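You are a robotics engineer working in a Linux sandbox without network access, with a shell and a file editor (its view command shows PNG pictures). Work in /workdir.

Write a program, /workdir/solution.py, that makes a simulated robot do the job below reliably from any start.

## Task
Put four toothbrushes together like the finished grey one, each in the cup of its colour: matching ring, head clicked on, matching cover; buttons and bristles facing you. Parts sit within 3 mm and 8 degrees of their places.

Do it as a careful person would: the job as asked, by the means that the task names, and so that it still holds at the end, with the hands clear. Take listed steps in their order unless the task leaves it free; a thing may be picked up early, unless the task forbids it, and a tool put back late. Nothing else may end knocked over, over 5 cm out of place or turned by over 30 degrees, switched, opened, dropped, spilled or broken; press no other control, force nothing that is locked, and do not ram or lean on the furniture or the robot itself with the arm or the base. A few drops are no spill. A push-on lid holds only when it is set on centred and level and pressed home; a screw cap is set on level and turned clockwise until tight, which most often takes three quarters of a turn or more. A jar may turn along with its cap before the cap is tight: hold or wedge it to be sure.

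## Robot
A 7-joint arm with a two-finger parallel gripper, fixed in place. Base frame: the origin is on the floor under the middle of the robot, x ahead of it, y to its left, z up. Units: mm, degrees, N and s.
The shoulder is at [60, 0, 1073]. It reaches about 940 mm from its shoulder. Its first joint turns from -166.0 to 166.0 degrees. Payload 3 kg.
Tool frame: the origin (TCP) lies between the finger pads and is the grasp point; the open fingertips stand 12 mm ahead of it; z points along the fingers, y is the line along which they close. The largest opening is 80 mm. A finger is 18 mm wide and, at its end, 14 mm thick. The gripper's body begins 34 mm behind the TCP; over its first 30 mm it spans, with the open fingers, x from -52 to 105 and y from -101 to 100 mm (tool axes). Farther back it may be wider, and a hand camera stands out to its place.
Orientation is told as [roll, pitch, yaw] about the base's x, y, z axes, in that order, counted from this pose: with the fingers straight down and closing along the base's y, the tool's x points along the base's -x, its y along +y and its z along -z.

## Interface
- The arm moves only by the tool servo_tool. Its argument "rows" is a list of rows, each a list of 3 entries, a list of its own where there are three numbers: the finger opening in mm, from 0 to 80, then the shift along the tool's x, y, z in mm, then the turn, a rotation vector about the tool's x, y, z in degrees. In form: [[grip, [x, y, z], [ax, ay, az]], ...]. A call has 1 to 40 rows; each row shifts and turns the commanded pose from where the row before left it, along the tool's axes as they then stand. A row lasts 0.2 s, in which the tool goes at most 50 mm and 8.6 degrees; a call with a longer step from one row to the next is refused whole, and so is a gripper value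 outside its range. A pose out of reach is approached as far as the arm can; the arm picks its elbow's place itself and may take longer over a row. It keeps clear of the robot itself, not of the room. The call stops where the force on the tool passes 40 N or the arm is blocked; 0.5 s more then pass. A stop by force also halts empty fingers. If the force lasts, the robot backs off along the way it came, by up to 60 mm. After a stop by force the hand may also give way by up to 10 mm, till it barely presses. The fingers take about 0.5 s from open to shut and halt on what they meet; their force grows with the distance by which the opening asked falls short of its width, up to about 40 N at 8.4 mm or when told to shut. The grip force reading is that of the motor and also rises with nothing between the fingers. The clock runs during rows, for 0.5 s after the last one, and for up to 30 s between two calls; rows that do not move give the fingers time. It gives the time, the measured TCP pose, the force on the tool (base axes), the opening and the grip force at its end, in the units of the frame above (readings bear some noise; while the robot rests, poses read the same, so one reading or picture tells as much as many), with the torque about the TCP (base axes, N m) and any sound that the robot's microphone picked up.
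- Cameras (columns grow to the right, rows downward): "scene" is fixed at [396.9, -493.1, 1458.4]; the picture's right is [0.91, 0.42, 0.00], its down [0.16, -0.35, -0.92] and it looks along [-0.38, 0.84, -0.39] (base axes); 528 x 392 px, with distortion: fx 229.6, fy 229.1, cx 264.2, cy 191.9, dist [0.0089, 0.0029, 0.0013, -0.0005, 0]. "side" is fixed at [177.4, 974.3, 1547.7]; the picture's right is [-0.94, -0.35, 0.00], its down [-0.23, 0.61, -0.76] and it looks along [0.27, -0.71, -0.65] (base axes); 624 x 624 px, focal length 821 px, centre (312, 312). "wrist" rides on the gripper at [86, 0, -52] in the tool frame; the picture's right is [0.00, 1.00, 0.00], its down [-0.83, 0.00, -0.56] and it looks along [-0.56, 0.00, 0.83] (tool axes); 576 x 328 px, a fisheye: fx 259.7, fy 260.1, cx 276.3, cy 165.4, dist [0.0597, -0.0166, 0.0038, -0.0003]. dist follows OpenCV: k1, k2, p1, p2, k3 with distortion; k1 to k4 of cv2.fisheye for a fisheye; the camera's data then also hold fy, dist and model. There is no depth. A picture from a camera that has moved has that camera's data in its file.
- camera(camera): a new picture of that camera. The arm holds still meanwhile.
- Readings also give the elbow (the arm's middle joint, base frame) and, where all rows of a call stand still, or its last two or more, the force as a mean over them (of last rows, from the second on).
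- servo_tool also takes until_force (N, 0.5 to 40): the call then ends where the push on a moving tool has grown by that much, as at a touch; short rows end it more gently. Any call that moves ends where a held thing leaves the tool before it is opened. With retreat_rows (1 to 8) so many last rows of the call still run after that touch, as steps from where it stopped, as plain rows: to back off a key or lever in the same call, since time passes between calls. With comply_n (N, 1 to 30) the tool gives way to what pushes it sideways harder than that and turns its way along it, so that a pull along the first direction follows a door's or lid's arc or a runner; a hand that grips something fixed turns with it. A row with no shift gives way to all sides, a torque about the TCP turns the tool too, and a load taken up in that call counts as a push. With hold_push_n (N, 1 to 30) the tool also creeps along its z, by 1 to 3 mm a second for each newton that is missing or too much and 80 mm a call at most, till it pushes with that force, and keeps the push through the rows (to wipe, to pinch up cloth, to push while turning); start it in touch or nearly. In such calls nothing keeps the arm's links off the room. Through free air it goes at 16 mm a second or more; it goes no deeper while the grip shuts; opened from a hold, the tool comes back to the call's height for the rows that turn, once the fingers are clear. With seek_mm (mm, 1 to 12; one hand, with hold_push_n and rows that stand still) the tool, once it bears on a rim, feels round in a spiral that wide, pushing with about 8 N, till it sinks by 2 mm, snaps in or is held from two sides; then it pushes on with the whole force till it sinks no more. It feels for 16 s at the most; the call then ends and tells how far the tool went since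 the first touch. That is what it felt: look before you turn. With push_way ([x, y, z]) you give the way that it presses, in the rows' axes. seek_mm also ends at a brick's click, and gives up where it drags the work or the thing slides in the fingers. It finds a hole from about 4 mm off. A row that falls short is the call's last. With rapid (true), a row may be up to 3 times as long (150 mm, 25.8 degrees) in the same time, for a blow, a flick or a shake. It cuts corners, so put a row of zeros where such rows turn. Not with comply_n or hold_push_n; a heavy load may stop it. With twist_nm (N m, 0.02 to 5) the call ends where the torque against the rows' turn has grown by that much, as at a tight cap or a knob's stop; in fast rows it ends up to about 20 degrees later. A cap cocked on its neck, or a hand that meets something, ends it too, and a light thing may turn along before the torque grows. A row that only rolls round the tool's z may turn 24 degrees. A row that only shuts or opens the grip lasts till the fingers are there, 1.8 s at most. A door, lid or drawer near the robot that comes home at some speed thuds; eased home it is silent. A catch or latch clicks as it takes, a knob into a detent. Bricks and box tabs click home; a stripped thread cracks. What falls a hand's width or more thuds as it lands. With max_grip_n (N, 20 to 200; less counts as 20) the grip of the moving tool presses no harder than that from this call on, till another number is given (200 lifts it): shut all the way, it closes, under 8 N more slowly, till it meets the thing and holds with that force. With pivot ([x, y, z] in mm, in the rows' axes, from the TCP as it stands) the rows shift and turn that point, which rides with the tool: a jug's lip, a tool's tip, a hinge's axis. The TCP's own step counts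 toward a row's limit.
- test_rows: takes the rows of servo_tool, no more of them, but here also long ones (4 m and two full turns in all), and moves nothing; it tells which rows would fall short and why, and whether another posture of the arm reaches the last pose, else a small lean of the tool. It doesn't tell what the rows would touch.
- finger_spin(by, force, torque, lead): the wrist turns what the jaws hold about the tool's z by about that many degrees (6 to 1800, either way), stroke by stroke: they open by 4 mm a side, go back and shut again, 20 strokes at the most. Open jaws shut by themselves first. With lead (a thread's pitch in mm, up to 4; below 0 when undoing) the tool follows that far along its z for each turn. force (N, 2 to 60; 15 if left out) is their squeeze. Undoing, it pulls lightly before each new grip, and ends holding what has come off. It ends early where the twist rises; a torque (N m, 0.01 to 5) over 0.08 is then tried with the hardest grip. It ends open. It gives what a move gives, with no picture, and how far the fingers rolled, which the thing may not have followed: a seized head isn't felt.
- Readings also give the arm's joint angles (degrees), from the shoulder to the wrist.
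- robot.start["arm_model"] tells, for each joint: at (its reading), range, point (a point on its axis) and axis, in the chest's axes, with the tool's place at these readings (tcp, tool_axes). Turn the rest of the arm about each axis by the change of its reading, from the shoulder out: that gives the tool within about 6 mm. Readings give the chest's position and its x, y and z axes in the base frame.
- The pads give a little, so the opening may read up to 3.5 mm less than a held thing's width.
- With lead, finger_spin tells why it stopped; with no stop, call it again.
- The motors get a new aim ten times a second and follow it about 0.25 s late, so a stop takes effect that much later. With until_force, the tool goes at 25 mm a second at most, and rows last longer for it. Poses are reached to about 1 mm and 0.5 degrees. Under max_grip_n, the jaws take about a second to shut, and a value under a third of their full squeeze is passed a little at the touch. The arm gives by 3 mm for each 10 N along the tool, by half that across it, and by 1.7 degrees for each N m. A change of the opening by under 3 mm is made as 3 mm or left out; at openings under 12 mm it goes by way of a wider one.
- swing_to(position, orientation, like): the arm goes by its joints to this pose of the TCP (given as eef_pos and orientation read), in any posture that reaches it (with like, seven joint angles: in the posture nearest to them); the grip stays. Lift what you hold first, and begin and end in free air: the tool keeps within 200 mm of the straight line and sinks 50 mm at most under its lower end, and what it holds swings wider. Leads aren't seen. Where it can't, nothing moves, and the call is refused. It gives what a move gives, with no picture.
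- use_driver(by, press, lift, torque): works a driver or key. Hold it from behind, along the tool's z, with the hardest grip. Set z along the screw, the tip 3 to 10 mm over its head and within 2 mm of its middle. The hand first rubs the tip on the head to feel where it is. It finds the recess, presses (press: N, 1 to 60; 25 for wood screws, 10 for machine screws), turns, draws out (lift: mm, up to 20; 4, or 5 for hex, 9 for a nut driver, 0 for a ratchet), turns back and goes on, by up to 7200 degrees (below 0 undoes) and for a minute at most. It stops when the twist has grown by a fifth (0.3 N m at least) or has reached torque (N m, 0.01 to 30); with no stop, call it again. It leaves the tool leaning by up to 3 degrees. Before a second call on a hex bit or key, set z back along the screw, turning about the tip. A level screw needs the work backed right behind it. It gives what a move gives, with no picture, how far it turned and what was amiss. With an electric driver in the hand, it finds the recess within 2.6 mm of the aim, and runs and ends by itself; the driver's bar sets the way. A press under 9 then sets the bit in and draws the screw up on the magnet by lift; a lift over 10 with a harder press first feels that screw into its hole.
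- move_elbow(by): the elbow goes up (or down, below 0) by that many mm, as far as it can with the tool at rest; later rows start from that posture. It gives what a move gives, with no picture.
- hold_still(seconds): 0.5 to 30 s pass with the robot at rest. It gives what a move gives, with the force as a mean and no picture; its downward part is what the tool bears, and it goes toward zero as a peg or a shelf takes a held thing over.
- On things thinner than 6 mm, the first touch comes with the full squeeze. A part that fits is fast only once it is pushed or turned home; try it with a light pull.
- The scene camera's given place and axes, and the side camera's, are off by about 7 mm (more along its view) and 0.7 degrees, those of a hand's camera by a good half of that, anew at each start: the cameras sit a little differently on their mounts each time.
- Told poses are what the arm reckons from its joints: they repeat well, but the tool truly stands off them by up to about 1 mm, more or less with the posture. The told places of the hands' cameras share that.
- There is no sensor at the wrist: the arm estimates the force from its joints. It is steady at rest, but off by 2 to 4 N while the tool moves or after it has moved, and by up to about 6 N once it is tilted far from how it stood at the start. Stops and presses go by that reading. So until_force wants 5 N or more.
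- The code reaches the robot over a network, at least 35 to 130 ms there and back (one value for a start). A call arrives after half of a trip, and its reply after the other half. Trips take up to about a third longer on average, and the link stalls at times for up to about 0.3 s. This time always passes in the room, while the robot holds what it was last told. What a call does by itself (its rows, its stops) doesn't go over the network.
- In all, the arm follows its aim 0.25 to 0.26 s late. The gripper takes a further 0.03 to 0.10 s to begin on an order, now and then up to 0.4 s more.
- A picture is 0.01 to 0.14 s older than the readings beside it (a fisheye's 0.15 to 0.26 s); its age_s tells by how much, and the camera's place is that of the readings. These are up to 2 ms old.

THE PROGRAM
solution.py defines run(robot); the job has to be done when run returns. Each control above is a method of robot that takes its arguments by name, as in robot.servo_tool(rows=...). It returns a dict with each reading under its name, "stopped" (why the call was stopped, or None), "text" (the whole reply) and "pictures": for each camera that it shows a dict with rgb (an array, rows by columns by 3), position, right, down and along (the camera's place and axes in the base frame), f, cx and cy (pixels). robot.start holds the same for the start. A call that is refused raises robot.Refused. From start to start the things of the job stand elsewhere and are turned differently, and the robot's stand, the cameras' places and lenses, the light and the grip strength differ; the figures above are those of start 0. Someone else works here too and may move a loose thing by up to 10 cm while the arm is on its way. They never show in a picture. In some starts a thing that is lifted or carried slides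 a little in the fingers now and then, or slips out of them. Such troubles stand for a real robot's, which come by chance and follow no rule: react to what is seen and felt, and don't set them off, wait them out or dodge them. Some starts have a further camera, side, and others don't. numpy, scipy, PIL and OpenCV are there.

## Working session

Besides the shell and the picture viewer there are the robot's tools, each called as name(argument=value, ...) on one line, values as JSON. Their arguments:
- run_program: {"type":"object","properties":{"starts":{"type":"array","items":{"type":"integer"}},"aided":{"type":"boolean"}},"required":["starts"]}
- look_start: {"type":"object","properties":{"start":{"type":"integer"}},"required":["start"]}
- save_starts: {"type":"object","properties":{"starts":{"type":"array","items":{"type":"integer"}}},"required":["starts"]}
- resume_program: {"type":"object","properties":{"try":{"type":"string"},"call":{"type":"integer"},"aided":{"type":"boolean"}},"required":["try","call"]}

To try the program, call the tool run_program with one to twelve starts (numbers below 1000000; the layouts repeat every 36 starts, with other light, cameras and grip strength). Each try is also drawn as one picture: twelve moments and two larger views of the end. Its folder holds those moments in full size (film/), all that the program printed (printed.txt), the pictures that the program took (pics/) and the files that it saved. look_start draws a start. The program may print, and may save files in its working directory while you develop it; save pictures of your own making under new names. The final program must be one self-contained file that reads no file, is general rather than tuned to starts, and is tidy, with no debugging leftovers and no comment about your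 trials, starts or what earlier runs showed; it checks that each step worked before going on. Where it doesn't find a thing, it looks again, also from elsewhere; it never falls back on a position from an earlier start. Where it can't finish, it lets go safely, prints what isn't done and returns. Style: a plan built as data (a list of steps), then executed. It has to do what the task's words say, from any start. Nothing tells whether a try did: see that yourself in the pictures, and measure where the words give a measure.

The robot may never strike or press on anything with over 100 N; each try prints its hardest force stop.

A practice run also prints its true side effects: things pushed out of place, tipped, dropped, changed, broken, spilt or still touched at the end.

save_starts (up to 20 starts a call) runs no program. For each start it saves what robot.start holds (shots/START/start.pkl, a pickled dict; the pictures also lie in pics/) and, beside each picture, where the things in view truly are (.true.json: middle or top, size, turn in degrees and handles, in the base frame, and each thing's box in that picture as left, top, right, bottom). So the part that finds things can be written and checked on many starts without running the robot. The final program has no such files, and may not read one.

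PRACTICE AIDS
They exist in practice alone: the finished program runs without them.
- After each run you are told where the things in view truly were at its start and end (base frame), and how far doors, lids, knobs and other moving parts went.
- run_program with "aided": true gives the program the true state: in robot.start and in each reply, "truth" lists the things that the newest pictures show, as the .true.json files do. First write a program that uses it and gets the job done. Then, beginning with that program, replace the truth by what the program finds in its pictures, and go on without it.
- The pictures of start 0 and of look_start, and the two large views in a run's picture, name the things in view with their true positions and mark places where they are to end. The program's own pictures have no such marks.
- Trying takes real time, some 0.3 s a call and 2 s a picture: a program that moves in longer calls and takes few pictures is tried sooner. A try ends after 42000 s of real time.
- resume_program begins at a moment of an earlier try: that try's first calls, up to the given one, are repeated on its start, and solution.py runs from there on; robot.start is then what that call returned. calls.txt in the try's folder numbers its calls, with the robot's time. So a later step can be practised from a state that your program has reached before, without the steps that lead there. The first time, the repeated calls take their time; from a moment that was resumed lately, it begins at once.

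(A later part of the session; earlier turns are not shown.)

run_program(starts=[2038,2039,2040,2041,2042,2043,2044,2045,2046,2047,2048,2049])

```text
start 2038: the program ran to its end; ended at 683 s after 354 calls; force stops 0; side effects: none; picture: runs/041_start2038/film.png
truly, at the start (base frame, mm): toothbrush handle middle [432.0, 470.0, 950.0], turned -45.0 degrees; marker ring middle [255.0, 358.0, 864.0], turned 10.0 degrees; bristle cover middle [301.0, 322.0, 874.0], turned 19.0 degrees; toothbrush handle middle [392.0, 510.0, 950.0], turned -45.0 degrees; marker ring middle [344.0, 390.0, 872.0], turned 102.0 degrees; bristle cover middle [561.0, 388.0, 874.0], turned 15.0 degrees; toothbrush handle middle [353.0, 549.0, 950.0], turned -45.0 degrees; marker ring middle [272.0, 483.0, 872.0], turned 163.0 degrees; bristle cover middle [465.0, 210.0, 874.0], turned -137.0 degrees; toothbrush handle middle [472.0, 431.0, 950.0], turned -45.0 degrees; marker ring middle [192.0, 443.0, 864.0], turned 95.0 degrees; bristle cover middle [429.0, 273.0, 874.0], turned 7.0 degrees; brush head middle [314.0, 511.0, 910.0], turned -45.0 degrees; brush head middle [354.0, 471.0, 910.0], turned -45.0 degrees; brush head middle [394.0, 432.0, 910.0], turned -45.0 degrees; brush head middle [433.0, 392.0, 910.0], turned -45.0 degrees
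truly, at the end (base frame, mm): toothbrush handle middle [491.0, 314.0, 958.0], turned -45.0 degrees; marker ring middle [492.0, 315.0, 1015.0], turned 56.0 degrees; bristle cover middle [488.0, 312.0, 1092.0], turned 135.0 degrees; toothbrush handle middle [527.0, 279.0, 958.0], turned -45.0 degrees; marker ring middle [527.0, 279.0, 1015.0], turned 117.0 degrees; bristle cover middle [524.0, 276.0, 1092.0], turned -45.0 degrees; toothbrush handle middle [562.0, 244.0, 958.0], turned -45.0 degrees; marker ring middle [562.0, 244.0, 1015.0], turned 178.0 degrees; bristle cover middle [560.0, 240.0, 1092.0], turned -45.0 degrees; toothbrush handle middle [597.0, 208.0, 958.0], turned -45.0 degrees; marker ring middle [597.0, 208.0, 1015.0], turned -84.0 degrees; bristle cover middle [595.0, 205.0, 1092.0], turned -45.0 degrees; brush head middle [489.0, 313.0, 1062.0], turned -45.0 degrees; brush head middle [525.0, 277.0, 1062.0], turned -45.0 degrees; brush head middle [560.0, 242.0, 1062.0], turned -45.0 degrees; brush head middle [595.0, 206.0, 1062.0], turned -45.0 degrees

start 2039: the program ran to its end; ended at 716 s after 365 calls; force stops 0; side effects: none; picture: runs/041_start2039/film.png
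truly, at the start (base frame, mm): toothbrush handle middle [432.0, 541.0, 950.0], turned -45.0 degrees; marker ring middle [216.0, 474.0, 864.0], turned 71.0 degrees; bristle cover middle [350.0, 334.0, 874.0], turned -77.0 degrees; toothbrush handle middle [392.0, 581.0, 950.0], turned -45.0 degrees; marker ring middle [300.0, 516.0, 872.0], turned 84.0 degrees; bristle cover middle [323.0, 374.0, 874.0], turned 173.0 degrees; toothbrush handle middle [353.0, 620.0, 950.0], turned -45.0 degrees; marker ring middle [576.0, 425.0, 864.0], turned -71.0 degrees; bristle cover middle [286.0, 416.0, 874.0], turned -71.0 degrees; toothbrush handle middle [472.0, 501.0, 950.0], turned -45.0 degrees; marker ring middle [431.0, 296.0, 864.0], turned -98.0 degrees; bristle cover middle [277.0, 549.0, 882.0], turned 14.0 degrees; brush head middle [314.0, 582.0, 910.0], turned -45.0 degrees; brush head middle [354.0, 542.0, 910.0], turned -45.0 degrees; brush head middle [394.0, 502.0, 910.0], turned -45.0 degrees; brush head middle [433.0, 463.0, 910.0], turned -45.0 degrees
truly, at the end (base frame, mm): toothbrush handle middle [491.0, 386.0, 958.0], turned -45.0 degrees; marker ring middle [491.0, 386.0, 1015.0], turned 123.0 degrees; bristle cover middle [488.0, 383.0, 1092.0], turned -45.0 degrees; toothbrush handle middle [527.0, 350.0, 958.0], turned -45.0 degrees; marker ring middle [527.0, 351.0, 1015.0], turned 128.0 degrees; bristle cover middle [523.0, 348.0, 1092.0], turned 135.0 degrees; toothbrush handle middle [562.0, 314.0, 958.0], turned -47.0 degrees; marker ring middle [562.0, 313.0, 1015.0], turned -34.0 degrees; bristle cover middle [560.0, 311.0, 1092.0], turned -45.0 degrees; toothbrush handle middle [597.0, 280.0, 958.0], turned -45.0 degrees; marker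 ring middle [598.0, 280.0, 1015.0], turned -78.0 degrees; bristle cover middle [595.0, 276.0, 1092.0], turned 135.0 degrees; brush head middle [489.0, 384.0, 1062.0], turned -45.0 degrees; brush head middle [525.0, 348.0, 1062.0], turned -44.0 degrees; brush head middle [560.0, 312.0, 1062.0], turned -45.0 degrees; brush head middle [595.0, 278.0, 1062.0], turned -45.0 degrees

start 2040: the program ran to its end; ended at 989 s after 486 calls; force stops 0; side effects: none; picture: runs/041_start2040/film.png
truly, at the start (base frame, mm): toothbrush handle middle [573.0, 541.0, 950.0], turned -45.0 degrees; marker ring middle [479.0, 464.0, 872.0], turned -125.0 degrees; bristle cover middle [329.0, 487.0, 869.0], turned -46.0 degrees; toothbrush handle middle [534.0, 581.0, 950.0], turned -45.0 degrees; marker ring middle [627.0, 247.0, 864.0], turned 134.0 degrees; bristle cover middle [651.0, 477.0, 874.0], turned 30.0 degrees; toothbrush handle middle [494.0, 620.0, 950.0], turned -45.0 degrees; marker ring middle [536.0, 324.0, 864.0], turned 143.0 degrees; bristle cover middle [454.0, 638.0, 874.0], turned 102.0 degrees; toothbrush handle middle [613.0, 501.0, 950.0], turned -45.0 degrees; marker ring middle [491.0, 414.0, 872.0], turned 65.0 degrees; bristle cover middle [725.0, 409.0, 874.0], turned -63.0 degrees; brush head middle [456.0, 582.0, 910.0], turned -45.0 degrees; brush head middle [495.0, 542.0, 910.0], turned -45.0 degrees; brush head middle [535.0, 502.0, 910.0], turned -45.0 degrees; brush head middle [575.0, 463.0, 910.0], turned -45.0 degrees
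truly, at the end (base frame, mm): toothbrush handle middle [633.0, 385.0, 958.0], turned -45.0 degrees; marker ring middle [634.0, 386.0, 1015.0], turned -158.0 degrees; bristle cover middle [631.0, 382.0, 1092.0], turned -45.0 degrees; toothbrush handle middle [668.0, 350.0, 958.0], turned -45.0 degrees; marker ring middle [669.0, 350.0, 1015.0], turned 151.0 degrees; bristle cover middle [666.0, 347.0, 1092.0], turned -45.0 degrees; toothbrush handle middle [703.0, 314.0, 958.0], turned -46.0 degrees; marker ring middle [703.0, 315.0, 1015.0], turned 72.0 degrees; bristle cover middle [700.0, 311.0, 1092.0], turned 135.0 degrees; toothbrush handle middle [738.0, 279.0, 958.0], turned -41.0 degrees; marker ring middle [738.0, 279.0, 1015.0], turned 59.0 degrees; bristle cover middle [736.0, 276.0, 1092.0], turned -45.0 degrees; brush head middle [631.0, 384.0, 1062.0], turned -45.0 degrees; brush head middle [666.0, 348.0, 1062.0], turned -45.0 degrees; brush head middle [701.0, 313.0, 1062.0], turned -45.0 degrees; brush head middle [737.0, 278.0, 1062.0], turned -45.0 degrees
Setback in set aside pink cover - the arm fell short (stopped in row 4: the held thing left the tool; the commanded pose is now the measured one)
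Setback in fit on blue cover - the arm fell short (stopped in row 8: the held thing left the tool; the commanded pose is now the measured one)

start 2041: the program ran to its end; ended at 761 s after 397 calls; force stops 0; side effects: none; picture: runs/041_start2041/film.png
truly, at the start (base frame, mm): toothbrush handle middle [538.0, 435.0, 950.0], turned -45.0 degrees; marker ring middle [435.0, 271.0, 864.0], turned 170.0 degrees; bristle cover middle [555.0, 176.0, 874.0], turned -52.0 degrees; toothbrush handle middle [498.0, 475.0, 950.0], turned -45.0 degrees; marker ring middle [350.0, 362.0, 864.0], turned -85.0 degrees; bristle cover middle [585.0, 352.0, 874.0], turned -134.0 degrees; toothbrush handle middle [459.0, 514.0, 950.0], turned -45.0 degrees; marker ring middle [712.0, 286.0, 864.0], turned -121.0 degrees; bristle cover middle [376.0, 327.0, 874.0], turned -144.0 degrees; toothbrush handle middle [578.0, 396.0, 950.0], turned -45.0 degrees; marker ring middle [404.0, 404.0, 872.0], turned 168.0 degrees; bristle cover middle [401.0, 298.0, 874.0], turned -170.0 degrees; brush head middle [420.0, 476.0, 910.0], turned -45.0 degrees; brush head middle [460.0, 436.0, 910.0], turned -45.0 degrees; brush head middle [499.0, 397.0, 910.0], turned -45.0 degrees; brush head middle [539.0, 357.0, 910.0], turned -45.0 degrees
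truly, at the end (base frame, mm): toothbrush handle middle [597.0, 279.0, 958.0], turned -45.0 degrees; marker ring middle [598.0, 279.0, 1015.0], turned 106.0 degrees; bristle cover middle [594.0, 276.0, 1092.0], turned -45.0 degrees; toothbrush handle middle [632.0, 245.0, 958.0], turned -45.0 degrees; marker ring middle [633.0, 245.0, 1015.0], turned -21.0 degrees; bristle cover middle [630.0, 241.0, 1092.0], turned -45.0 degrees; toothbrush handle middle [668.0, 209.0, 958.0], turned -46.0 degrees; marker ring middle [668.0, 209.0, 1015.0], turned -133.0 degrees; bristle cover middle [665.0, 206.0, 1092.0], turned 135.0 degrees; toothbrush handle middle [704.0, 173.0, 958.0], turned -45.0 degrees; marker ring middle [704.0, 173.0, 1015.0], turned 169.0 degrees; bristle cover middle [701.0, 170.0, 1092.0], turned 135.0 degrees; brush head middle [595.0, 278.0, 1062.0], turned -45.0 degrees; brush head middle [631.0, 243.0, 1062.0], turned -45.0 degrees; brush head middle [666.0, 207.0, 1062.0], turned -45.0 degrees; brush head middle [702.0, 171.0, 1062.0], turned -45.0 degrees

start 2042: the program ran to its end; ended at 1698 s after 908 calls; force stops 0; side effects: none; picture: runs/041_start2042/film.png
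truly, at the start (base frame, mm): toothbrush handle middle [538.0, 506.0, 950.0], turned -45.0 degrees; marker ring middle [436.0, 479.0, 872.0], turned 68.0 degrees; bristle cover middle [717.0, 377.0, 874.0], turned 97.0 degrees; toothbrush handle middle [499.0, 545.0, 950.0], turned -45.0 degrees; marker ring middle [415.0, 345.0, 864.0], turned -82.0 degrees; bristle cover middle [382.0, 389.0, 874.0], turned -138.0 degrees; toothbrush handle middle [459.0, 585.0, 950.0], turned -45.0 degrees; marker ring middle [484.0, 383.0, 872.0], turned -148.0 degrees; bristle cover middle [536.0, 365.0, 870.0], turned 41.0 degrees; toothbrush handle middle [578.0, 466.0, 950.0], turned -45.0 degrees; marker ring middle [349.0, 429.0, 864.0], turned 86.0 degrees; bristle cover middle [581.0, 519.0, 874.0], turned -135.0 degrees; brush head middle [420.0, 546.0, 910.0], turned -45.0 degrees; brush head middle [460.0, 507.0, 910.0], turned -45.0 degrees; brush head middle [500.0, 467.0, 910.0], turned -45.0 degrees; brush head middle [539.0, 427.0, 910.0], turned -45.0 degrees
truly, at the end (base frame, mm): toothbrush handle middle [598.0, 350.0, 958.0], turned -45.0 degrees; marker ring middle [599.0, 350.0, 1015.0], turned -57.0 degrees; bristle cover middle [596.0, 347.0, 1092.0], turned -45.0 degrees; toothbrush handle middle [633.0, 314.0, 958.0], turned -45.0 degrees; marker ring middle [633.0, 315.0, 1015.0], turned -53.0 degrees; bristle cover middle [630.0, 312.0, 1092.0], turned 135.0 degrees; toothbrush handle middle [668.0, 280.0, 958.0], turned -45.0 degrees; marker ring middle [668.0, 279.0, 1015.0], turned 110.0 degrees; bristle cover middle [362.0, 479.0, 882.0], turned -60.0 degrees; toothbrush handle middle [703.0, 244.0, 958.0], turned -45.0 degrees; marker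 ring middle [703.0, 244.0, 1015.0], turned 115.0 degrees; bristle cover middle [701.0, 241.0, 1092.0], turned -45.0 degrees; brush head middle [596.0, 348.0, 1062.0], turned -45.0 degrees; brush head middle [631.0, 313.0, 1062.0], turned -45.0 degrees; brush head middle [666.0, 278.0, 1062.0], turned -45.0 degrees; brush head middle [702.0, 242.0, 1062.0], turned -45.0 degrees
Setback in fit on yellow cover - there is no room to grasp it
Setback in fit on pink cover - the arm fell short (stopped in row 8: the held thing left the tool; the commanded pose is now the measured one)
Setback in fit on pink cover - there is no room to grasp it
Setback in fit on yellow cover - there is no room to grasp it
Setback in fit on yellow cover - there is no room to grasp it
Setback in fit on yellow cover - there is no room to grasp it
Setback in fit on yellow cover - there is no room to grasp it
Setback in fit on yellow cover - there is no room to grasp it
Not done: the yellow brush lacks its cover.

start 2043: the program ran to its end; ended at 1870 s after 1061 calls; force stops 0; side effects: tb cover teal on the floor; tb handle yellow on the floor; tb cover yellow on the floor; picture: runs/041_start2043/film.png
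truly, at the start (base frame, mm): toothbrush handle middle [545.0, 508.0, 950.0], turned -46.0 degrees; marker ring middle [438.0, 622.0, 864.0], turned -106.0 degrees; bristle cover middle [426.0, 337.0, 874.0], turned -164.0 degrees; toothbrush handle middle [506.0, 548.0, 950.0], turned -46.0 degrees; marker ring middle [394.0, 569.0, 864.0], turned 130.0 degrees; bristle cover middle [487.0, 424.0, 882.0], turned 28.0 degrees; toothbrush handle middle [467.0, 588.0, 950.0], turned -46.0 degrees; marker ring middle [318.0, 440.0, 864.0], turned -121.0 degrees; bristle cover middle [407.0, 437.0, 882.0], turned 20.0 degrees; toothbrush handle middle [584.0, 467.0, 950.0], turned -46.0 degrees; marker ring middle [515.0, 287.0, 864.0], turned -153.0 degrees; bristle cover middle [640.0, 445.0, 874.0], turned 131.0 degrees; brush head middle [428.0, 550.0, 910.0], turned -46.0 degrees; brush head middle [467.0, 510.0, 910.0], turned -46.0 degrees; brush head middle [506.0, 470.0, 910.0], turned -46.0 degrees; brush head middle [545.0, 429.0, 910.0], turned -46.0 degrees
truly, at the end (base frame, mm): toothbrush handle middle [597.0, 350.0, 958.0], turned -43.0 degrees; marker ring middle [597.0, 351.0, 1015.0], turned -138.0 degrees; bristle cover middle [455.0, 389.0, 9.0], turned 69.0 degrees; toothbrush handle middle [633.0, 314.0, 958.0], turned -46.0 degrees; marker ring middle [633.0, 315.0, 1015.0], turned 169.0 degrees; bristle cover middle [631.0, 311.0, 1092.0], turned -45.0 degrees; toothbrush handle middle [426.0, 249.0, 12.0], turned -146.0 degrees; marker ring middle [318.0, 440.0, 864.0], turned -121.0 degrees; bristle cover middle [172.0, 236.0, 9.0], turned -145.0 degrees; toothbrush handle middle [704.0, 244.0, 958.0], turned -43.0 degrees; marker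 ring middle [704.0, 245.0, 1015.0], turned 141.0 degrees; bristle cover middle [702.0, 241.0, 1092.0], turned 135.0 degrees; brush head middle [595.0, 348.0, 1062.0], turned -45.0 degrees; brush head middle [631.0, 312.0, 1062.0], turned -45.0 degrees; brush head middle [518.0, 518.0, 884.0], turned 29.0 degrees; brush head middle [702.0, 242.0, 1062.0], turned -45.0 degrees
Setback in fit on yellow handle - the arm fell short (stopped in row 9: the held thing left the tool; the commanded pose is now the measured one)
Not done: the yellow brush lacks its handle, ring, head, cover.
Not done: the teal brush lacks its cover.

start 2044: the program ran to its end; ended at 1107 s after 579 calls; force stops 1, the hardest at 40 N; side effects: none; picture: runs/041_start2044/film.png
truly, at the start (base frame, mm): toothbrush handle middle [538.0, 435.0, 950.0], turned -45.0 degrees; marker ring middle [550.0, 196.0, 864.0], turned -18.0 degrees; bristle cover middle [405.0, 282.0, 874.0], turned -88.0 degrees; toothbrush handle middle [499.0, 474.0, 950.0], turned -45.0 degrees; marker ring middle [373.0, 337.0, 864.0], turned 117.0 degrees; bristle cover middle [371.0, 487.0, 877.0], turned -96.0 degrees; toothbrush handle middle [459.0, 514.0, 950.0], turned -45.0 degrees; marker ring middle [338.0, 444.0, 864.0], turned -11.0 degrees; bristle cover middle [645.0, 356.0, 874.0], turned -167.0 degrees; toothbrush handle middle [578.0, 395.0, 950.0], turned -45.0 degrees; marker ring middle [323.0, 394.0, 869.0], turned -5.0 degrees; bristle cover middle [576.0, 152.0, 874.0], turned 153.0 degrees; brush head middle [420.0, 476.0, 910.0], turned -45.0 degrees; brush head middle [460.0, 436.0, 910.0], turned -45.0 degrees; brush head middle [500.0, 396.0, 910.0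], turned -45.0 degrees; brush head middle [539.0, 357.0, 910.0], turned -45.0 degrees
truly, at the end (base frame, mm): toothbrush handle middle [597.0, 279.0, 958.0], turned -45.0 degrees; marker ring middle [597.0, 279.0, 1015.0], turned 26.0 degrees; bristle cover middle [594.0, 276.0, 1092.0], turned -45.0 degrees; toothbrush handle middle [633.0, 243.0, 958.0], turned -45.0 degrees; marker ring middle [634.0, 244.0, 1015.0], turned 72.0 degrees; bristle cover middle [631.0, 240.0, 1092.0], turned -45.0 degrees; toothbrush handle middle [668.0, 209.0, 958.0], turned -45.0 degrees; marker ring middle [668.0, 209.0, 1015.0], turned -109.0 degrees; bristle cover middle [666.0, 206.0, 1092.0], turned 135.0 degrees; toothbrush handle middle [704.0, 173.0, 958.0], turned -45.0 degrees; marker ring middle [704.0, 174.0, 1015.0], turned 33.0 degrees; bristle cover middle [701.0, 170.0, 1092.0], turned 135.0 degrees; brush head middle [596.0, 277.0, 1062.0], turned -45.0 degrees; brush head middle [631.0, 242.0, 1062.0], turned -45.0 degrees; brush head middle [667.0, 207.0, 1062.0], turned -45.0 degrees; brush head middle [702.0, 172.0, 1062.0], turned -45.0 degrees
Setback in fit on yellow ring - the arm fell short (stopped in row 2: the force on the tool passed its limit at 40 N (the readings are from after the stop); the commanded pose is now the measured one)
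Setback in fit on blue cover - it does not go on
Setback in set aside pink cover - the fingers closed to 31 mm

start 2045: the program ran to its end; ended at 911 s after 474 calls; force stops 0; side effects: none; picture: runs/041_start2045/film.png
truly, at the start (base frame, mm): toothbrush handle middle [432.0, 541.0, 950.0], turned -45.0 degrees; marker ring middle [313.0, 415.0, 872.0], turned -46.0 degrees; bristle cover middle [230.0, 459.0, 874.0], turned 136.0 degrees; toothbrush handle middle [392.0, 581.0, 950.0], turned -45.0 degrees; marker ring middle [457.0, 269.0, 864.0], turned 34.0 degrees; bristle cover middle [207.0, 532.0, 874.0], turned 10.0 degrees; toothbrush handle middle [353.0, 620.0, 950.0], turned -45.0 degrees; marker ring middle [424.0, 316.0, 864.0], turned -26.0 degrees; bristle cover middle [603.0, 398.0, 874.0], turned 91.0 degrees; toothbrush handle middle [471.0, 502.0, 950.0], turned -45.0 degrees; marker ring middle [283.0, 514.0, 872.0], turned -127.0 degrees; bristle cover middle [524.0, 479.0, 874.0], turned 84.0 degrees; brush head middle [314.0, 582.0, 910.0], turned -45.0 degrees; brush head middle [354.0, 542.0, 910.0], turned -45.0 degrees; brush head middle [393.0, 503.0, 910.0], turned -45.0 degrees; brush head middle [433.0, 463.0, 910.0], turned -45.0 degrees
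truly, at the end (base frame, mm): toothbrush handle middle [491.0, 385.0, 958.0], turned -45.0 degrees; marker ring middle [491.0, 386.0, 1015.0], turned 15.0 degrees; bristle cover middle [488.0, 383.0, 1092.0], turned 135.0 degrees; toothbrush handle middle [526.0, 350.0, 958.0], turned -45.0 degrees; marker ring middle [526.0, 351.0, 1015.0], turned 67.0 degrees; bristle cover middle [524.0, 347.0, 1092.0], turned -45.0 degrees; toothbrush handle middle [562.0, 315.0, 958.0], turned -48.0 degrees; marker ring middle [562.0, 314.0, 1015.0], turned 5.0 degrees; bristle cover middle [559.0, 312.0, 1092.0], turned 136.0 degrees; toothbrush handle middle [597.0, 279.0, 958.0], turned -45.0 degrees; marker ring middle [597.0, 279.0, 1015.0], turned -143.0 degrees; bristle cover middle [595.0, 276.0, 1092.0], turned 135.0 degrees; brush head middle [490.0, 384.0, 1062.0], turned -45.0 degrees; brush head middle [524.0, 348.0, 1062.0], turned -45.0 degrees; brush head middle [560.0, 313.0, 1062.0], turned -45.0 degrees; brush head middle [595.0, 277.0, 1062.0], turned -45.0 degrees
Setback in set aside blue cover - something is in the way of the fingers
Setback in fit on yellow cover - the arm fell short (stopped in row 9: the held thing left the tool; the commanded pose is now the measured one)

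start 2046: the program ran to its end; ended at 719 s after 355 calls; force stops 0; side effects: none; picture: runs/041_start2046/film.png
truly, at the start (base frame, mm): toothbrush handle middle [503.0, 470.0, 950.0], turned -45.0 degrees; marker ring middle [356.0, 331.0, 864.0], turned 32.0 degrees; bristle cover middle [438.0, 378.0, 882.0], turned -165.0 degrees; toothbrush handle middle [463.0, 510.0, 950.0], turned -45.0 degrees; marker ring middle [454.0, 318.0, 872.0], turned -174.0 degrees; bristle cover middle [377.0, 375.0, 882.0], turned 175.0 degrees; toothbrush handle middle [423.0, 550.0, 950.0], turned -45.0 degrees; marker ring middle [316.0, 499.0, 864.0], turned 25.0 degrees; bristle cover middle [284.0, 421.0, 874.0], turned -136.0 degrees; toothbrush handle middle [542.0, 431.0, 950.0], turned -45.0 degrees; marker ring middle [650.0, 345.0, 864.0], turned -5.0 degrees; bristle cover middle [377.0, 558.0, 874.0], turned 41.0 degrees; brush head middle [385.0, 511.0, 910.0], turned -45.0 degrees; brush head middle [424.0, 471.0, 910.0], turned -45.0 degrees; brush head middle [464.0, 432.0, 910.0], turned -45.0 degrees; brush head middle [504.0, 392.0, 910.0], turned -45.0 degrees
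truly, at the end (base frame, mm): toothbrush handle middle [562.0, 314.0, 958.0], turned -45.0 degrees; marker ring middle [561.0, 314.0, 1015.0], turned 66.0 degrees; bristle cover middle [559.0, 311.0, 1092.0], turned -45.0 degrees; toothbrush handle middle [598.0, 280.0, 958.0], turned -45.0 degrees; marker ring middle [598.0, 280.0, 1015.0], turned -128.0 degrees; bristle cover middle [595.0, 277.0, 1092.0], turned -45.0 degrees; toothbrush handle middle [633.0, 245.0, 958.0], turned -45.0 degrees; marker ring middle [633.0, 245.0, 1015.0], turned -18.0 degrees; bristle cover middle [630.0, 241.0, 1092.0], turned -45.0 degrees; toothbrush handle middle [668.0, 209.0, 958.0], turned -45.0 degrees; marker ring middle [668.0, 209.0, 1015.0], turned -66.0 degrees; bristle cover middle [665.0, 206.0, 1092.0], turned -45.0 degrees; brush head middle [560.0, 313.0, 1062.0], turned -45.0 degrees; brush head middle [596.0, 278.0, 1062.0], turned -45.0 degrees; brush head middle [631.0, 243.0, 1062.0], turned -45.0 degrees; brush head middle [666.0, 208.0, 1062.0], turned -45.0 degrees

start 2047: the program ran to its end; ended at 671 s after 336 calls; force stops 0; side effects: none; picture: runs/041_start2047/film.png
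truly, at the start (base frame, mm): toothbrush handle middle [467.0, 576.0, 950.0], turned -45.0 degrees; marker ring middle [520.0, 309.0, 864.0], turned -46.0 degrees; bristle cover middle [374.0, 472.0, 882.0], turned -5.0 degrees; toothbrush handle middle [428.0, 616.0, 950.0], turned -45.0 degrees; marker ring middle [307.0, 628.0, 864.0], turned -105.0 degrees; bristle cover middle [426.0, 485.0, 882.0], turned -168.0 degrees; toothbrush handle middle [388.0, 655.0, 950.0], turned -45.0 degrees; marker ring middle [475.0, 332.0, 864.0], turned 171.0 degrees; bristle cover middle [388.0, 377.0, 874.0], turned -82.0 degrees; toothbrush handle middle [507.0, 537.0, 950.0], turned -45.0 degrees; marker ring middle [363.0, 554.0, 872.0], turned 97.0 degrees; bristle cover middle [266.0, 508.0, 874.0], turned -153.0 degrees; brush head middle [350.0, 617.0, 910.0], turned -45.0 degrees; brush head middle [389.0, 577.0, 910.0], turned -45.0 degrees; brush head middle [429.0, 538.0, 910.0], turned -45.0 degrees; brush head middle [468.0, 498.0, 910.0], turned -45.0 degrees
truly, at the end (base frame, mm): toothbrush handle middle [526.0, 421.0, 958.0], turned -45.0 degrees; marker ring middle [527.0, 420.0, 1015.0], turned -23.0 degrees; bristle cover middle [524.0, 418.0, 1092.0], turned 135.0 degrees; toothbrush handle middle [562.0, 385.0, 958.0], turned -45.0 degrees; marker ring middle [561.0, 385.0, 1015.0], turned -140.0 degrees; bristle cover middle [559.0, 382.0, 1092.0], turned -45.0 degrees; toothbrush handle middle [597.0, 350.0, 958.0], turned -45.0 degrees; marker ring middle [598.0, 349.0, 1015.0], turned -113.0 degrees; bristle cover middle [594.0, 347.0, 1092.0], turned -45.0 degrees; toothbrush handle middle [632.0, 315.0, 958.0], turned -45.0 degrees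; marker ring middle [632.0, 314.0, 1015.0], turned -54.0 degrees; bristle cover middle [630.0, 312.0, 1092.0], turned 135.0 degrees; brush head middle [525.0, 419.0, 1062.0], turned -45.0 degrees; brush head middle [560.0, 383.0, 1062.0], turned -45.0 degrees; brush head middle [596.0, 348.0, 1062.0], turned -45.0 degrees; brush head middle [631.0, 313.0, 1062.0], turned -45.0 degrees

start 2048: the program ran to its end; ended at 680 s after 356 calls; force stops 0; side effects: none; picture: runs/041_start2048/film.png
truly, at the start (base frame, mm): toothbrush handle middle [538.0, 577.0, 950.0], turned -45.0 degrees; marker ring middle [451.0, 535.0, 872.0], turned -36.0 degrees; bristle cover middle [312.0, 519.0, 874.0], turned 11.0 degrees; toothbrush handle middle [498.0, 616.0, 950.0], turned -45.0 degrees; marker ring middle [470.0, 373.0, 864.0], turned 54.0 degrees; bristle cover middle [346.0, 570.0, 882.0], turned -112.0 degrees; toothbrush handle middle [459.0, 656.0, 950.0], turned -45.0 degrees; marker ring middle [391.0, 437.0, 864.0], turned 29.0 degrees; bristle cover middle [650.0, 502.0, 874.0], turned -36.0 degrees; toothbrush handle middle [577.0, 537.0, 950.0], turned -45.0 degrees; marker ring middle [493.0, 483.0, 872.0], turned 114.0 degrees; bristle cover middle [528.0, 366.0, 874.0], turned 100.0 degrees; brush head middle [420.0, 617.0, 910.0], turned -45.0 degrees; brush head middle [460.0, 578.0, 910.0], turned -45.0 degrees; brush head middle [499.0, 538.0, 910.0], turned -45.0 degrees; brush head middle [539.0, 498.0, 910.0], turned -45.0 degrees
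truly, at the end (base frame, mm): toothbrush handle middle [597.0, 421.0, 958.0], turned -44.0 degrees; marker ring middle [597.0, 422.0, 1015.0], turned -168.0 degrees; bristle cover middle [594.0, 419.0, 1092.0], turned -45.0 degrees; toothbrush handle middle [632.0, 386.0, 958.0], turned -45.0 degrees; marker ring middle [632.0, 386.0, 1015.0], turned 84.0 degrees; bristle cover middle [629.0, 383.0, 1092.0], turned -45.0 degrees; toothbrush handle middle [668.0, 351.0, 958.0], turned -45.0 degrees; marker ring middle [668.0, 351.0, 1015.0], turned 74.0 degrees; bristle cover middle [665.0, 347.0, 1092.0], turned -45.0 degrees; toothbrush handle middle [704.0, 316.0, 958.0], turned -45.0 degrees; marker ring middle [704.0, 316.0, 1015.0], turned -21.0 degrees; bristle cover middle [701.0, 312.0, 1092.0], turned 135.0 degrees; brush head middle [596.0, 420.0, 1062.0], turned -45.0 degrees; brush head middle [630.0, 384.0, 1062.0], turned -45.0 degrees; brush head middle [666.0, 349.0, 1062.0], turned -45.0 degrees; brush head middle [702.0, 314.0, 1062.0], turned -45.0 degrees

start 2049: the program ran to its end; ended at 685 s after 353 calls; force stops 0; side effects: none; picture: runs/041_start2049/film.png
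truly, at the start (base frame, mm): toothbrush handle middle [538.0, 577.0, 950.0], turned -45.0 degrees; marker ring middle [688.0, 482.0, 864.0], turned 141.0 degrees; bristle cover middle [491.0, 342.0, 874.0], turned 55.0 degrees; toothbrush handle middle [498.0, 616.0, 950.0], turned -45.0 degrees; marker ring middle [491.0, 480.0, 872.0], turned -5.0 degrees; bristle cover middle [423.0, 482.0, 882.0], turned 42.0 degrees; toothbrush handle middle [459.0, 656.0, 950.0], turned -45.0 degrees; marker ring middle [585.0, 320.0, 864.0], turned -78.0 degrees; bristle cover middle [380.0, 542.0, 882.0], turned -43.0 degrees; toothbrush handle middle [577.0, 537.0, 950.0], turned -45.0 degrees; marker ring middle [311.0, 519.0, 864.0], turned -158.0 degrees; bristle cover middle [348.0, 480.0, 874.0], turned -160.0 degrees; brush head middle [420.0, 617.0, 910.0], turned -45.0 degrees; brush head middle [460.0, 578.0, 910.0], turned -45.0 degrees; brush head middle [499.0, 538.0, 910.0], turned -45.0 degrees; brush head middle [539.0, 498.0, 910.0], turned -45.0 degrees
truly, at the end (base frame, mm): toothbrush handle middle [597.0, 420.0, 958.0], turned -44.0 degrees; marker ring middle [597.0, 420.0, 1015.0], turned 161.0 degrees; bristle cover middle [595.0, 417.0, 1092.0], turned 135.0 degrees; toothbrush handle middle [632.0, 385.0, 958.0], turned -46.0 degrees; marker ring middle [633.0, 386.0, 1015.0], turned 55.0 degrees; bristle cover middle [630.0, 382.0, 1092.0], turned 135.0 degrees; toothbrush handle middle [668.0, 350.0, 958.0], turned -46.0 degrees; marker ring middle [668.0, 350.0, 1015.0], turned -48.0 degrees; bristle cover middle [666.0, 347.0, 1092.0], turned -45.0 degrees; toothbrush handle middle [704.0, 314.0, 958.0], turned -46.0 degrees; marker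 ring middle [703.0, 315.0, 1015.0], turned -123.0 degrees; bristle cover middle [701.0, 312.0, 1092.0], turned 135.0 degrees; brush head middle [595.0, 419.0, 1062.0], turned -45.0 degrees; brush head middle [631.0, 383.0, 1062.0], turned -45.0 degrees; brush head middle [666.0, 349.0, 1062.0], turned -45.0 degrees; brush head middle [702.0, 313.0, 1062.0], turned -45.0 degrees
```

View /workdir/runs/041_start2042/film.png

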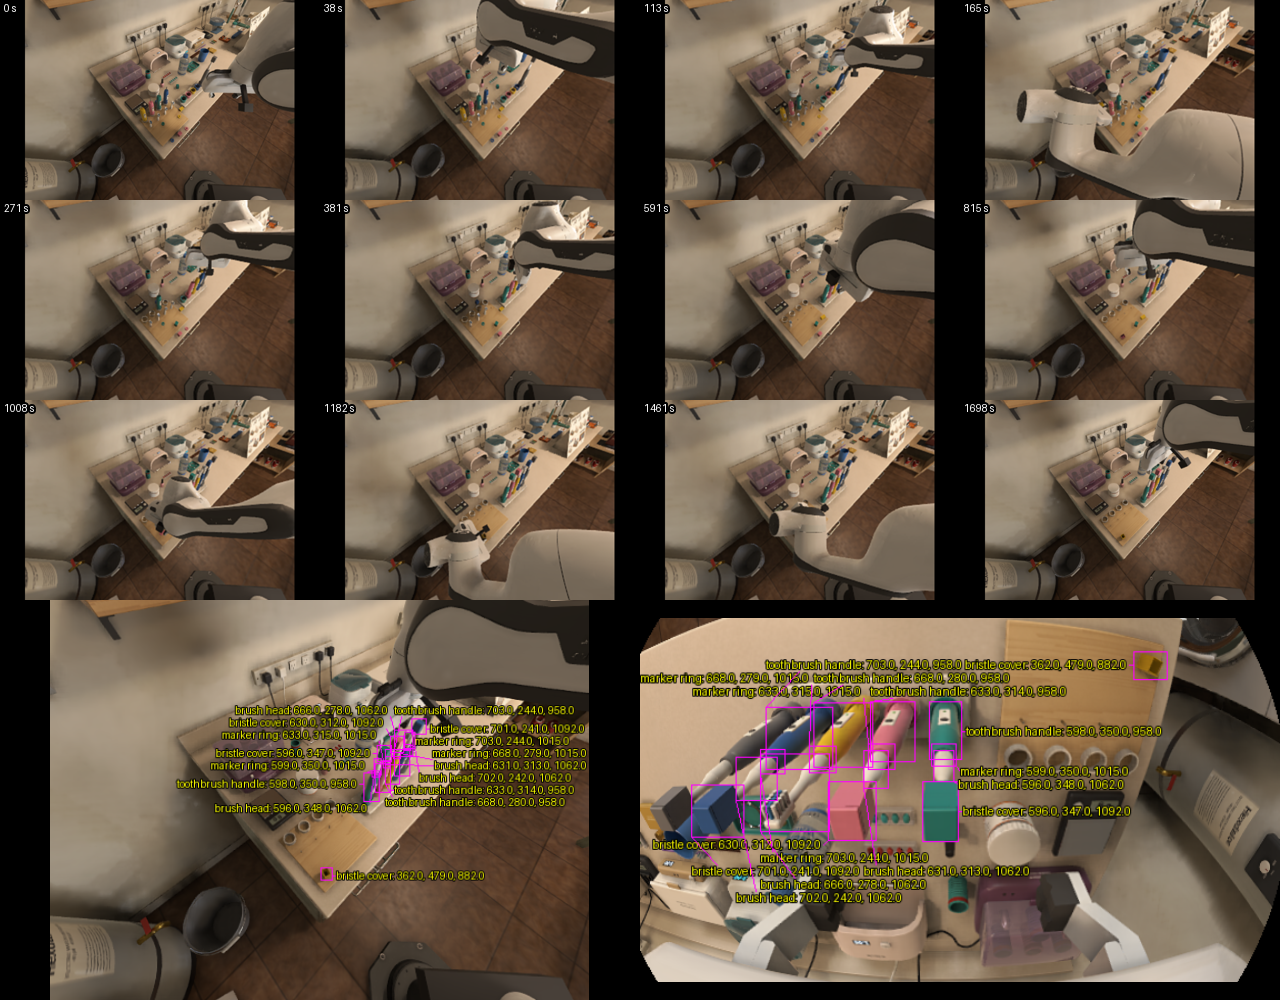

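View /workdir/runs/041_start2043/film.png

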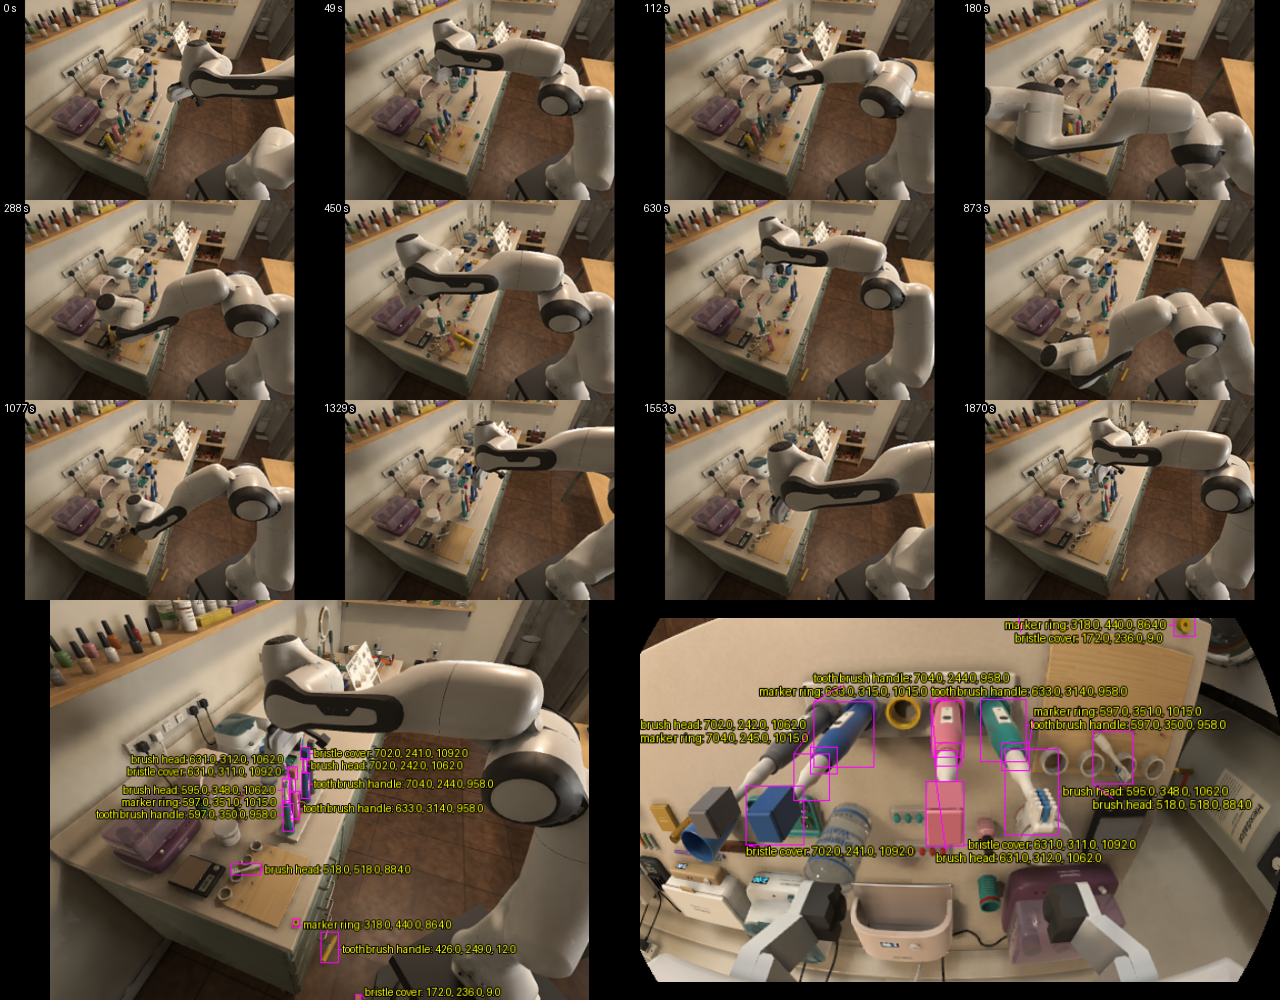

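```bash
cd /workdir; cat src/d_room.py; cat tl.py; ls runs/041_start2043; ls runs/041_start2043/pics | head -5; ls runs/041_start2043/pics | wc -l
```

```text
# ---------------------------------------------------------------- room for the hand

def shell(spacing, *ranges):
    """Points over the faces of a box."""
    points = box(*(np.linspace(low, high, int((high - low) / spacing) + 2) for low, high in ranges))
    return points[((points == points[0]) | (points == points[-1])).any(1)]


HAND_BOXES = np.array([((-19, 19), (-101, 101), (-100, -33)),  # the gripper's body
                       ((-52, -19), (-17, 17), (-100, -43)),  # its plug
                       ((19, 72), (-16, 16), (-100, -69)),  # the camera's stalk
                       ((72, 102), (-15, 15), (-100, -46))])  # the camera
HAND = np.vstack([shell(7, *ranges) for ranges in HAND_BOXES]
                 + [lathe((30, -98), (40, -98), *((50, z) for z in range(-98, -260, -12)))])
FOREARM = shell(18, (-250, 50), (-58, 132), (-55, -20))
GAP = 6  # between an open finger and the part


def fingers(width, opening=0):
    """The room that the fingers take between holding that width and standing open around it."""
    inner, outer = width / 2, max(width / 2 + GAP, opening / 2)
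    finger = np.vstack([shell(4, (-9, 9), (inner, outer + 14), (-10, 13)),
                        shell(6, (-11, 11), (inner, outer + 19), (-33, -10))])
    return np.vstack([finger, finger * (1, -1, 1)])


def forearm(tool):
    """The underside of the forearm and wrist, for the sways that the elbow usually takes."""
    points = []
    for sway in (-.22, .22):
        wrist, elbow = wrist_and_elbow(tool, sway)
        ahead = unit(wrist - elbow)
        left = unit(np.cross(ahead, tool[:3, 2]))
        points.append(wrist + FOREARM @ np.array([ahead, left, np.cross(ahead, left)]))
    return np.vstack(points)


class Terrain:
    """The heights of all that stands on the worktop, mm by mm, widened by a few margins."""

    MARGINS = np.array([1, 2, 3, 5, 8, 11, 15])
    SPAN = 480  # from the middle to the edges

    def __init__(self, middle, bodies, blocked):
        self.corner, self.blocked = middle - self.SPAN, blocked
        heights = np.full((2 * self.SPAN,) * 2, middle[2], np.float32)
        for body in sorted(bodies, key=lambda body: body[:, 2].max()):
            outline = cv2.convexHull(np.rint(body - self.corner)[:, 1::-1].astype(np.int32))
            cv2.fillConvexPoly(heights, outline, body[:, 2].max())
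        layers = [heights]
        for radius in np.diff(self.MARGINS, prepend=0):
            disc = cv2.getStructuringElement(cv2.MORPH_ELLIPSE, (2 * radius + 1,) * 2)
            layers.append(cv2.dilate(layers[-1], disc))
        self.layers = np.stack(layers[1:], -1)

    def gaps(self, points):
        """How far the lowest of the points is over the terrain, at each margin."""
        cells = np.clip(np.rint(points - self.corner)[:, :2], 0, len(self.layers) - 1).astype(int)
        return (points[:, 2:] - self.layers[cells[:, 0], cells[:, 1]]).min(0)

    def clearance(self, tool, finger_points):
        """The margin that the hand keeps at a pose, and so on the way straight down to it.
        The fingertips may come down to what is under them."""
        kept = (self.gaps(apply(tool, finger_points)) > -2.5) & (self.gaps(apply(tool, HAND)) > self.MARGINS)
        return self.MARGINS[kept].max() if kept.any() and self.gaps(forearm(tool))[-2] > 0 else 0

    def failures(self, tool):
        """How often the hand was blocked on its way down to about this pose."""
        return sum(is_near(tool, shift((tool - pose)[2, 3] * Z) @ pose, 10, 25) for pose in self.blocked)

    def safe_height(self, tool, load):
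        """The lowest height at which the tool, with the points `load`, keeps the widest margin."""
        points = np.vstack([apply(tool, load), apply(tool, HAND), forearm(tool)])
        return tool[2, 3] - self.gaps(points)[-1] + self.MARGINS[-1]

    def arch(self, start, goal, load):
        """The corners of the shortest arch over everything between two poses."""
        way = [start] + between(start, goal, 8, 4)
        heights = np.array([max(self.safe_height(pose, load), pose[2, 3]) for pose in way])
        corners = [0]
        while corners[-1] < len(way) - 1:
            rises = heights[corners[-1] + 1:] - heights[corners[-1]]
            corners.append(corners[-1] + 1 + np.argmax((rises - 1) / np.arange(1, len(rises) + 1)))
        return [shift((heights[k] - way[k][2, 3]) * Z) @ way[k] for k in corners]

    def route(self, start, goal, load, front, worktop):
        """A short, low way between two poses that stays within reach and, if it can, over the
        worktop: direct, or round by the front."""
        best, least = None, np.inf
        for detour in (0, 70, 140):
            stops = [start] + [shift(detour * front) @ pose for pose in (start, goal) if detour] + [goal]
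            corners = [corner for a, b in zip(stops, stops[1:]) for corner in self.arch(a, b, load)] + [goal]
            legs = np.diff([pose[:3, 3] for pose in [start] + corners], axis=0)
            beyond = max(max(stretch(pose) - 708, 260 - stretch(pose), 0) for pose in corners)
            overhang = sum(max(20 - depth_inside(worktop, pose[:3, 3]), 0) for pose in stops[1:-1])
            cost = norm(legs, axis=1).sum() + abs(legs[:, 2]).sum() / 2 + 100 * beyond + 5 * overhang
            if cost < least:
                best, least = corners, cost
        return best


# ---------------------------------------------------------------- choosing grasps

# Where a part can be pinched: the TCP's pose in the part's frame before the hand leans about its
# closing axis, the width there, and a cost that is low where the pinch is deep and sure. A pinch
# that is not `exact` may turn the part, so it only serves to set it aside.
Pinch = namedtuple("Pinch", "pose width cost exact", defaults=(True,))
PINCHES = {
    "handle": [Pinch(tool_pose(height * Z, spin), width, cost) for spin in range(0, 360, 15)
               for height, width, cost in ((133.5, 23, 25), (116, 26.5, 3), (106, 27, 0))
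               if height > 110 or abs(spin % 180 - 90) <= 45],
    "ring": [Pinch(tool_pose(4.5 * Z, spin), 19, 0) for spin in range(0, 360, 10)],
    "head": [Pinch(tool_pose(height * Z, spin), 12.5, (height - 68) + (spin - 90) / 10)
             for height in (68, 76) for spin in (90, 270)]
    + [Pinch(tool_pose((0, -4.5, 70), spin), 15.5, 25) for spin in (0, 180)],
    "fallen head": [Pinch(tool_pose(height * Z, spin), 22 if height > 60 else 14, ((height - 42) / 12) ** 2)
                    for spin in (90, 270) for height in (3, 16, 31, 46, 72, 83)],
    "fallen handle": [Pinch(tool_pose(height * Z, spin), 27, ((height - 70) / 15) ** 2) for spin in (90, 270)
                      for height in (2, 20, 40, 65, 85, 106, 126)],
    "cover": [Pinch(tool_pose(height * Z, spin), 17.5 if spin % 180 else 20.8, (height - 16) / 2)
              for height in (16, 23) for spin in range(0, 360, 90)]
    + [Pinch(shift(14.4 * Z) @ turn(side * X), 28.8, 6) for side in (90, -90)],
}
Move = namedtuple("Move", "cost hold width exact goal")  # `hold` is the tool's pose in the part's frame
Goal = namedtuple("Goal", "cost pose")


def is_near(a, b, distance, angle):
    change = inv(a) @ b
    return norm(change[:3, 3]) < distance and norm(rotvec_of(change)) < angle


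def tilt_cost(tool):
    return (np.degrees(np.arccos(np.clip(-tool[2, 2], -1, 1))) / 15) ** 2 if tool[2, 2] < -.35 else np.inf


def awkwardness(tool, finger_points, terrain):
    """The cost of bringing the tool to a pose: it grows with tilt, wrist roll and lack of room."""
    if tilt_cost(tool) == np.inf or not comfortable(tool):
        return np.inf
    position, yaw, _ = tool_terms(tool)
    roll = yaw - bearing(position - SHOULDER) - MIDDLE_YAW / 2
    room = terrain.clearance(tool, finger_points)
    return 40 / room + tilt_cost(tool) + (roll / 100) ** 2 + 25 * terrain.failures(tool) if room else np.inf


def leans(part, pinch):
    """The leans of the hand about its closing axis at which it stays clear of the part itself.
    A cover is not taken squarely across the pads, since it can wedge on one that way."""
    outline = np.vstack([np.linspace(body, body * (1, 1, 0) + body[:, 2].min() * Z, 8).reshape(-1, 3)
                         for body in part.shape.pieces + part.shape.extras])
    for lean in range(-180, 180, 10 if part.upright else 5):
        hold = pinch.pose @ turn(lean * Y)
        if tilt_cost(part.pose @ hold) < np.inf and not (part.kind == "cover" and 80 < abs(lean) < 100):
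            points = apply(inv(hold), outline)[:, None]
            if not ((HAND_BOXES[..., 0] < points) & (points < HAND_BOXES[..., 1])).all(2).any():
                yield lean


def pinches(part):
    """The pinches of a part's kind and, for a small part, inexact ones from all sides."""
    yield from PINCHES[f"fallen {part.kind}" if part.fallen and not part.small else part.kind]
    for yaw in range(0, 360, 15) if part.small else ():
        tool = tool_pose(part.centre, yaw)
        yield Pinch(inv(part.pose) @ tool, np.ptp(part.bodies[0] @ tool[:3, 1]), 10 if part.upright else 50, False)


def ways_to_pinch(part, pinch, aside, terrain):
    """The ways to make a pinch, some mm off its middle. The fingertips stay above the part's
    underside, and above low things beside it."""
    lowest = min(body[:, 2].min() for body in part.bodies)
    finger_points, middle = fingers(pinch.width), part.pose @ pinch.pose
    up = unit(Z - middle[:3, 1] * middle[2, 1])  # along the pads
    square = shift(aside * np.cross(up, middle[:3, 1])) @ middle
    for lean in leans(part, pinch) if up[2] > .8 else ():
        tips = apply(square @ turn(lean * Y), finger_points)
        least = max(0, lowest + .5 - tips[:, 2].min())
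        for raised in np.unique(np.ceil(-2 - least - terrain.gaps(tips)[::2]).clip(0)):
            lift = (least + raised) / up[2]
            tool = shift(lift * up) @ square @ turn(lean * Y)
            on_pads = lift < 14 and not (aside and abs((inv(tool) @ middle)[0, 3]) > 7)
            if on_pads and (cost := awkwardness(tool, finger_points, terrain)) < np.inf:
                cost += pinch.cost + lift / 3 + raised + 3 * (lean != 0) + 2 * abs(aside)
                yield Move(cost, inv(part.pose) @ tool, pinch.width, pinch.exact, None)


def picks(part, terrain):
    """The ways to take hold of a part where it is, the best first; off its middle if it is hemmed in."""
    found = []
    for asides in ((0,), (-5, 5)):
        if least_cost(found) > 30 and (part.small or asides == (0,)):
            found += [way for pinch in pinches(part) for aside in asides
                      for way in ways_to_pinch(part, pinch, aside, terrain)]
            found.sort(key=lambda way: way.cost)
    return found


def moves(ways, goals, terrain):
    """Those of the ways to take hold that also serve at one of the goals, the best first."""
    found, bound = [], np.inf
    for pick in ways:
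        finger_points = fingers(pick.width)
        for goal in goals:
            cost, tool = pick.cost + goal.cost, goal.pose @ pick.hold
            if cost + tilt_cost(tool) < bound:
                found.append(pick._replace(cost=cost + awkwardness(tool, finger_points, terrain), goal=goal.pose))
                bound = min(bound, found[-1].cost)
    return sorted((move for move in found if move.cost < np.inf), key=lambda move: move.cost)


def least_cost(options):
    return options[0].cost if options else np.inf


def seats(part, below):
    """All the poses in which a part sits right on the one below it."""
    spins = {"ring": range(0, 360, 15), "cover": (0, 180)}.get(part.kind, (0,))
    return [Goal(0, part.seat_on(below) @ turn(spin * Z)) for spin in spins]


"""timeline of a recording: tl.py RUN [from [to]] ; -c only changes of truth"""
import sys,rec,numpy as np
np.set_printoptions(suppress=True,linewidth=200,precision=1,legacy='1.25')
a=[x for x in sys.argv[1:] if x[0]!='-']; C=rec.read(a[0]); lo=int(a[1]) if len(a)>1 else 0; hi=int(a[2]) if len(a)>2 else 9999
known=[]
for i,(n,kw,r) in enumerate(C):
    show=lo<=i<=hi
    if show and '-c' not in sys.argv:
        if 'eef_pos' in r: print(i,n[:5],len(kw.get('rows',[])),kw.get('until_force',''),'t',r['t'],r['eef_pos'],r['orientation'],'F',r['ft_force'],'w',r['gripper_width'],r['grasp_force'],r.get('stopped') or '',r.get('heard') or '')
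        else: print(i,n, r.get('would fall short',''))
    elif show and (r.get('heard') or r.get('stopped') and 'until_force' not in kw): print(i,r.get('heard'),r.get('stopped'))
    for t in r.get('truth',[]) if n in('camera','start') else []:
        if not any(k in t['name'] for k in('handle','ring','cover','head')): continue
        c=np.array(t.get('centre',t.get('middle')))
        if not any(k==t['name'] and np.linalg.norm(c-p)<1.8 and abs(y-t['yaw'])<2.5 for k,p,y in known):
            known.append((t['name'],c,t['yaw']))
            if show and i>38: print('     ',i,t['name'],c,{k:v for k,v in t.items() if k in('yaw','tilt')})
calls.txt
film
film.png
pics
printed.txt
solution.py
000_scene.json
000_scene.png
000_side.json
000_side.png
000_wrist.json
870
```

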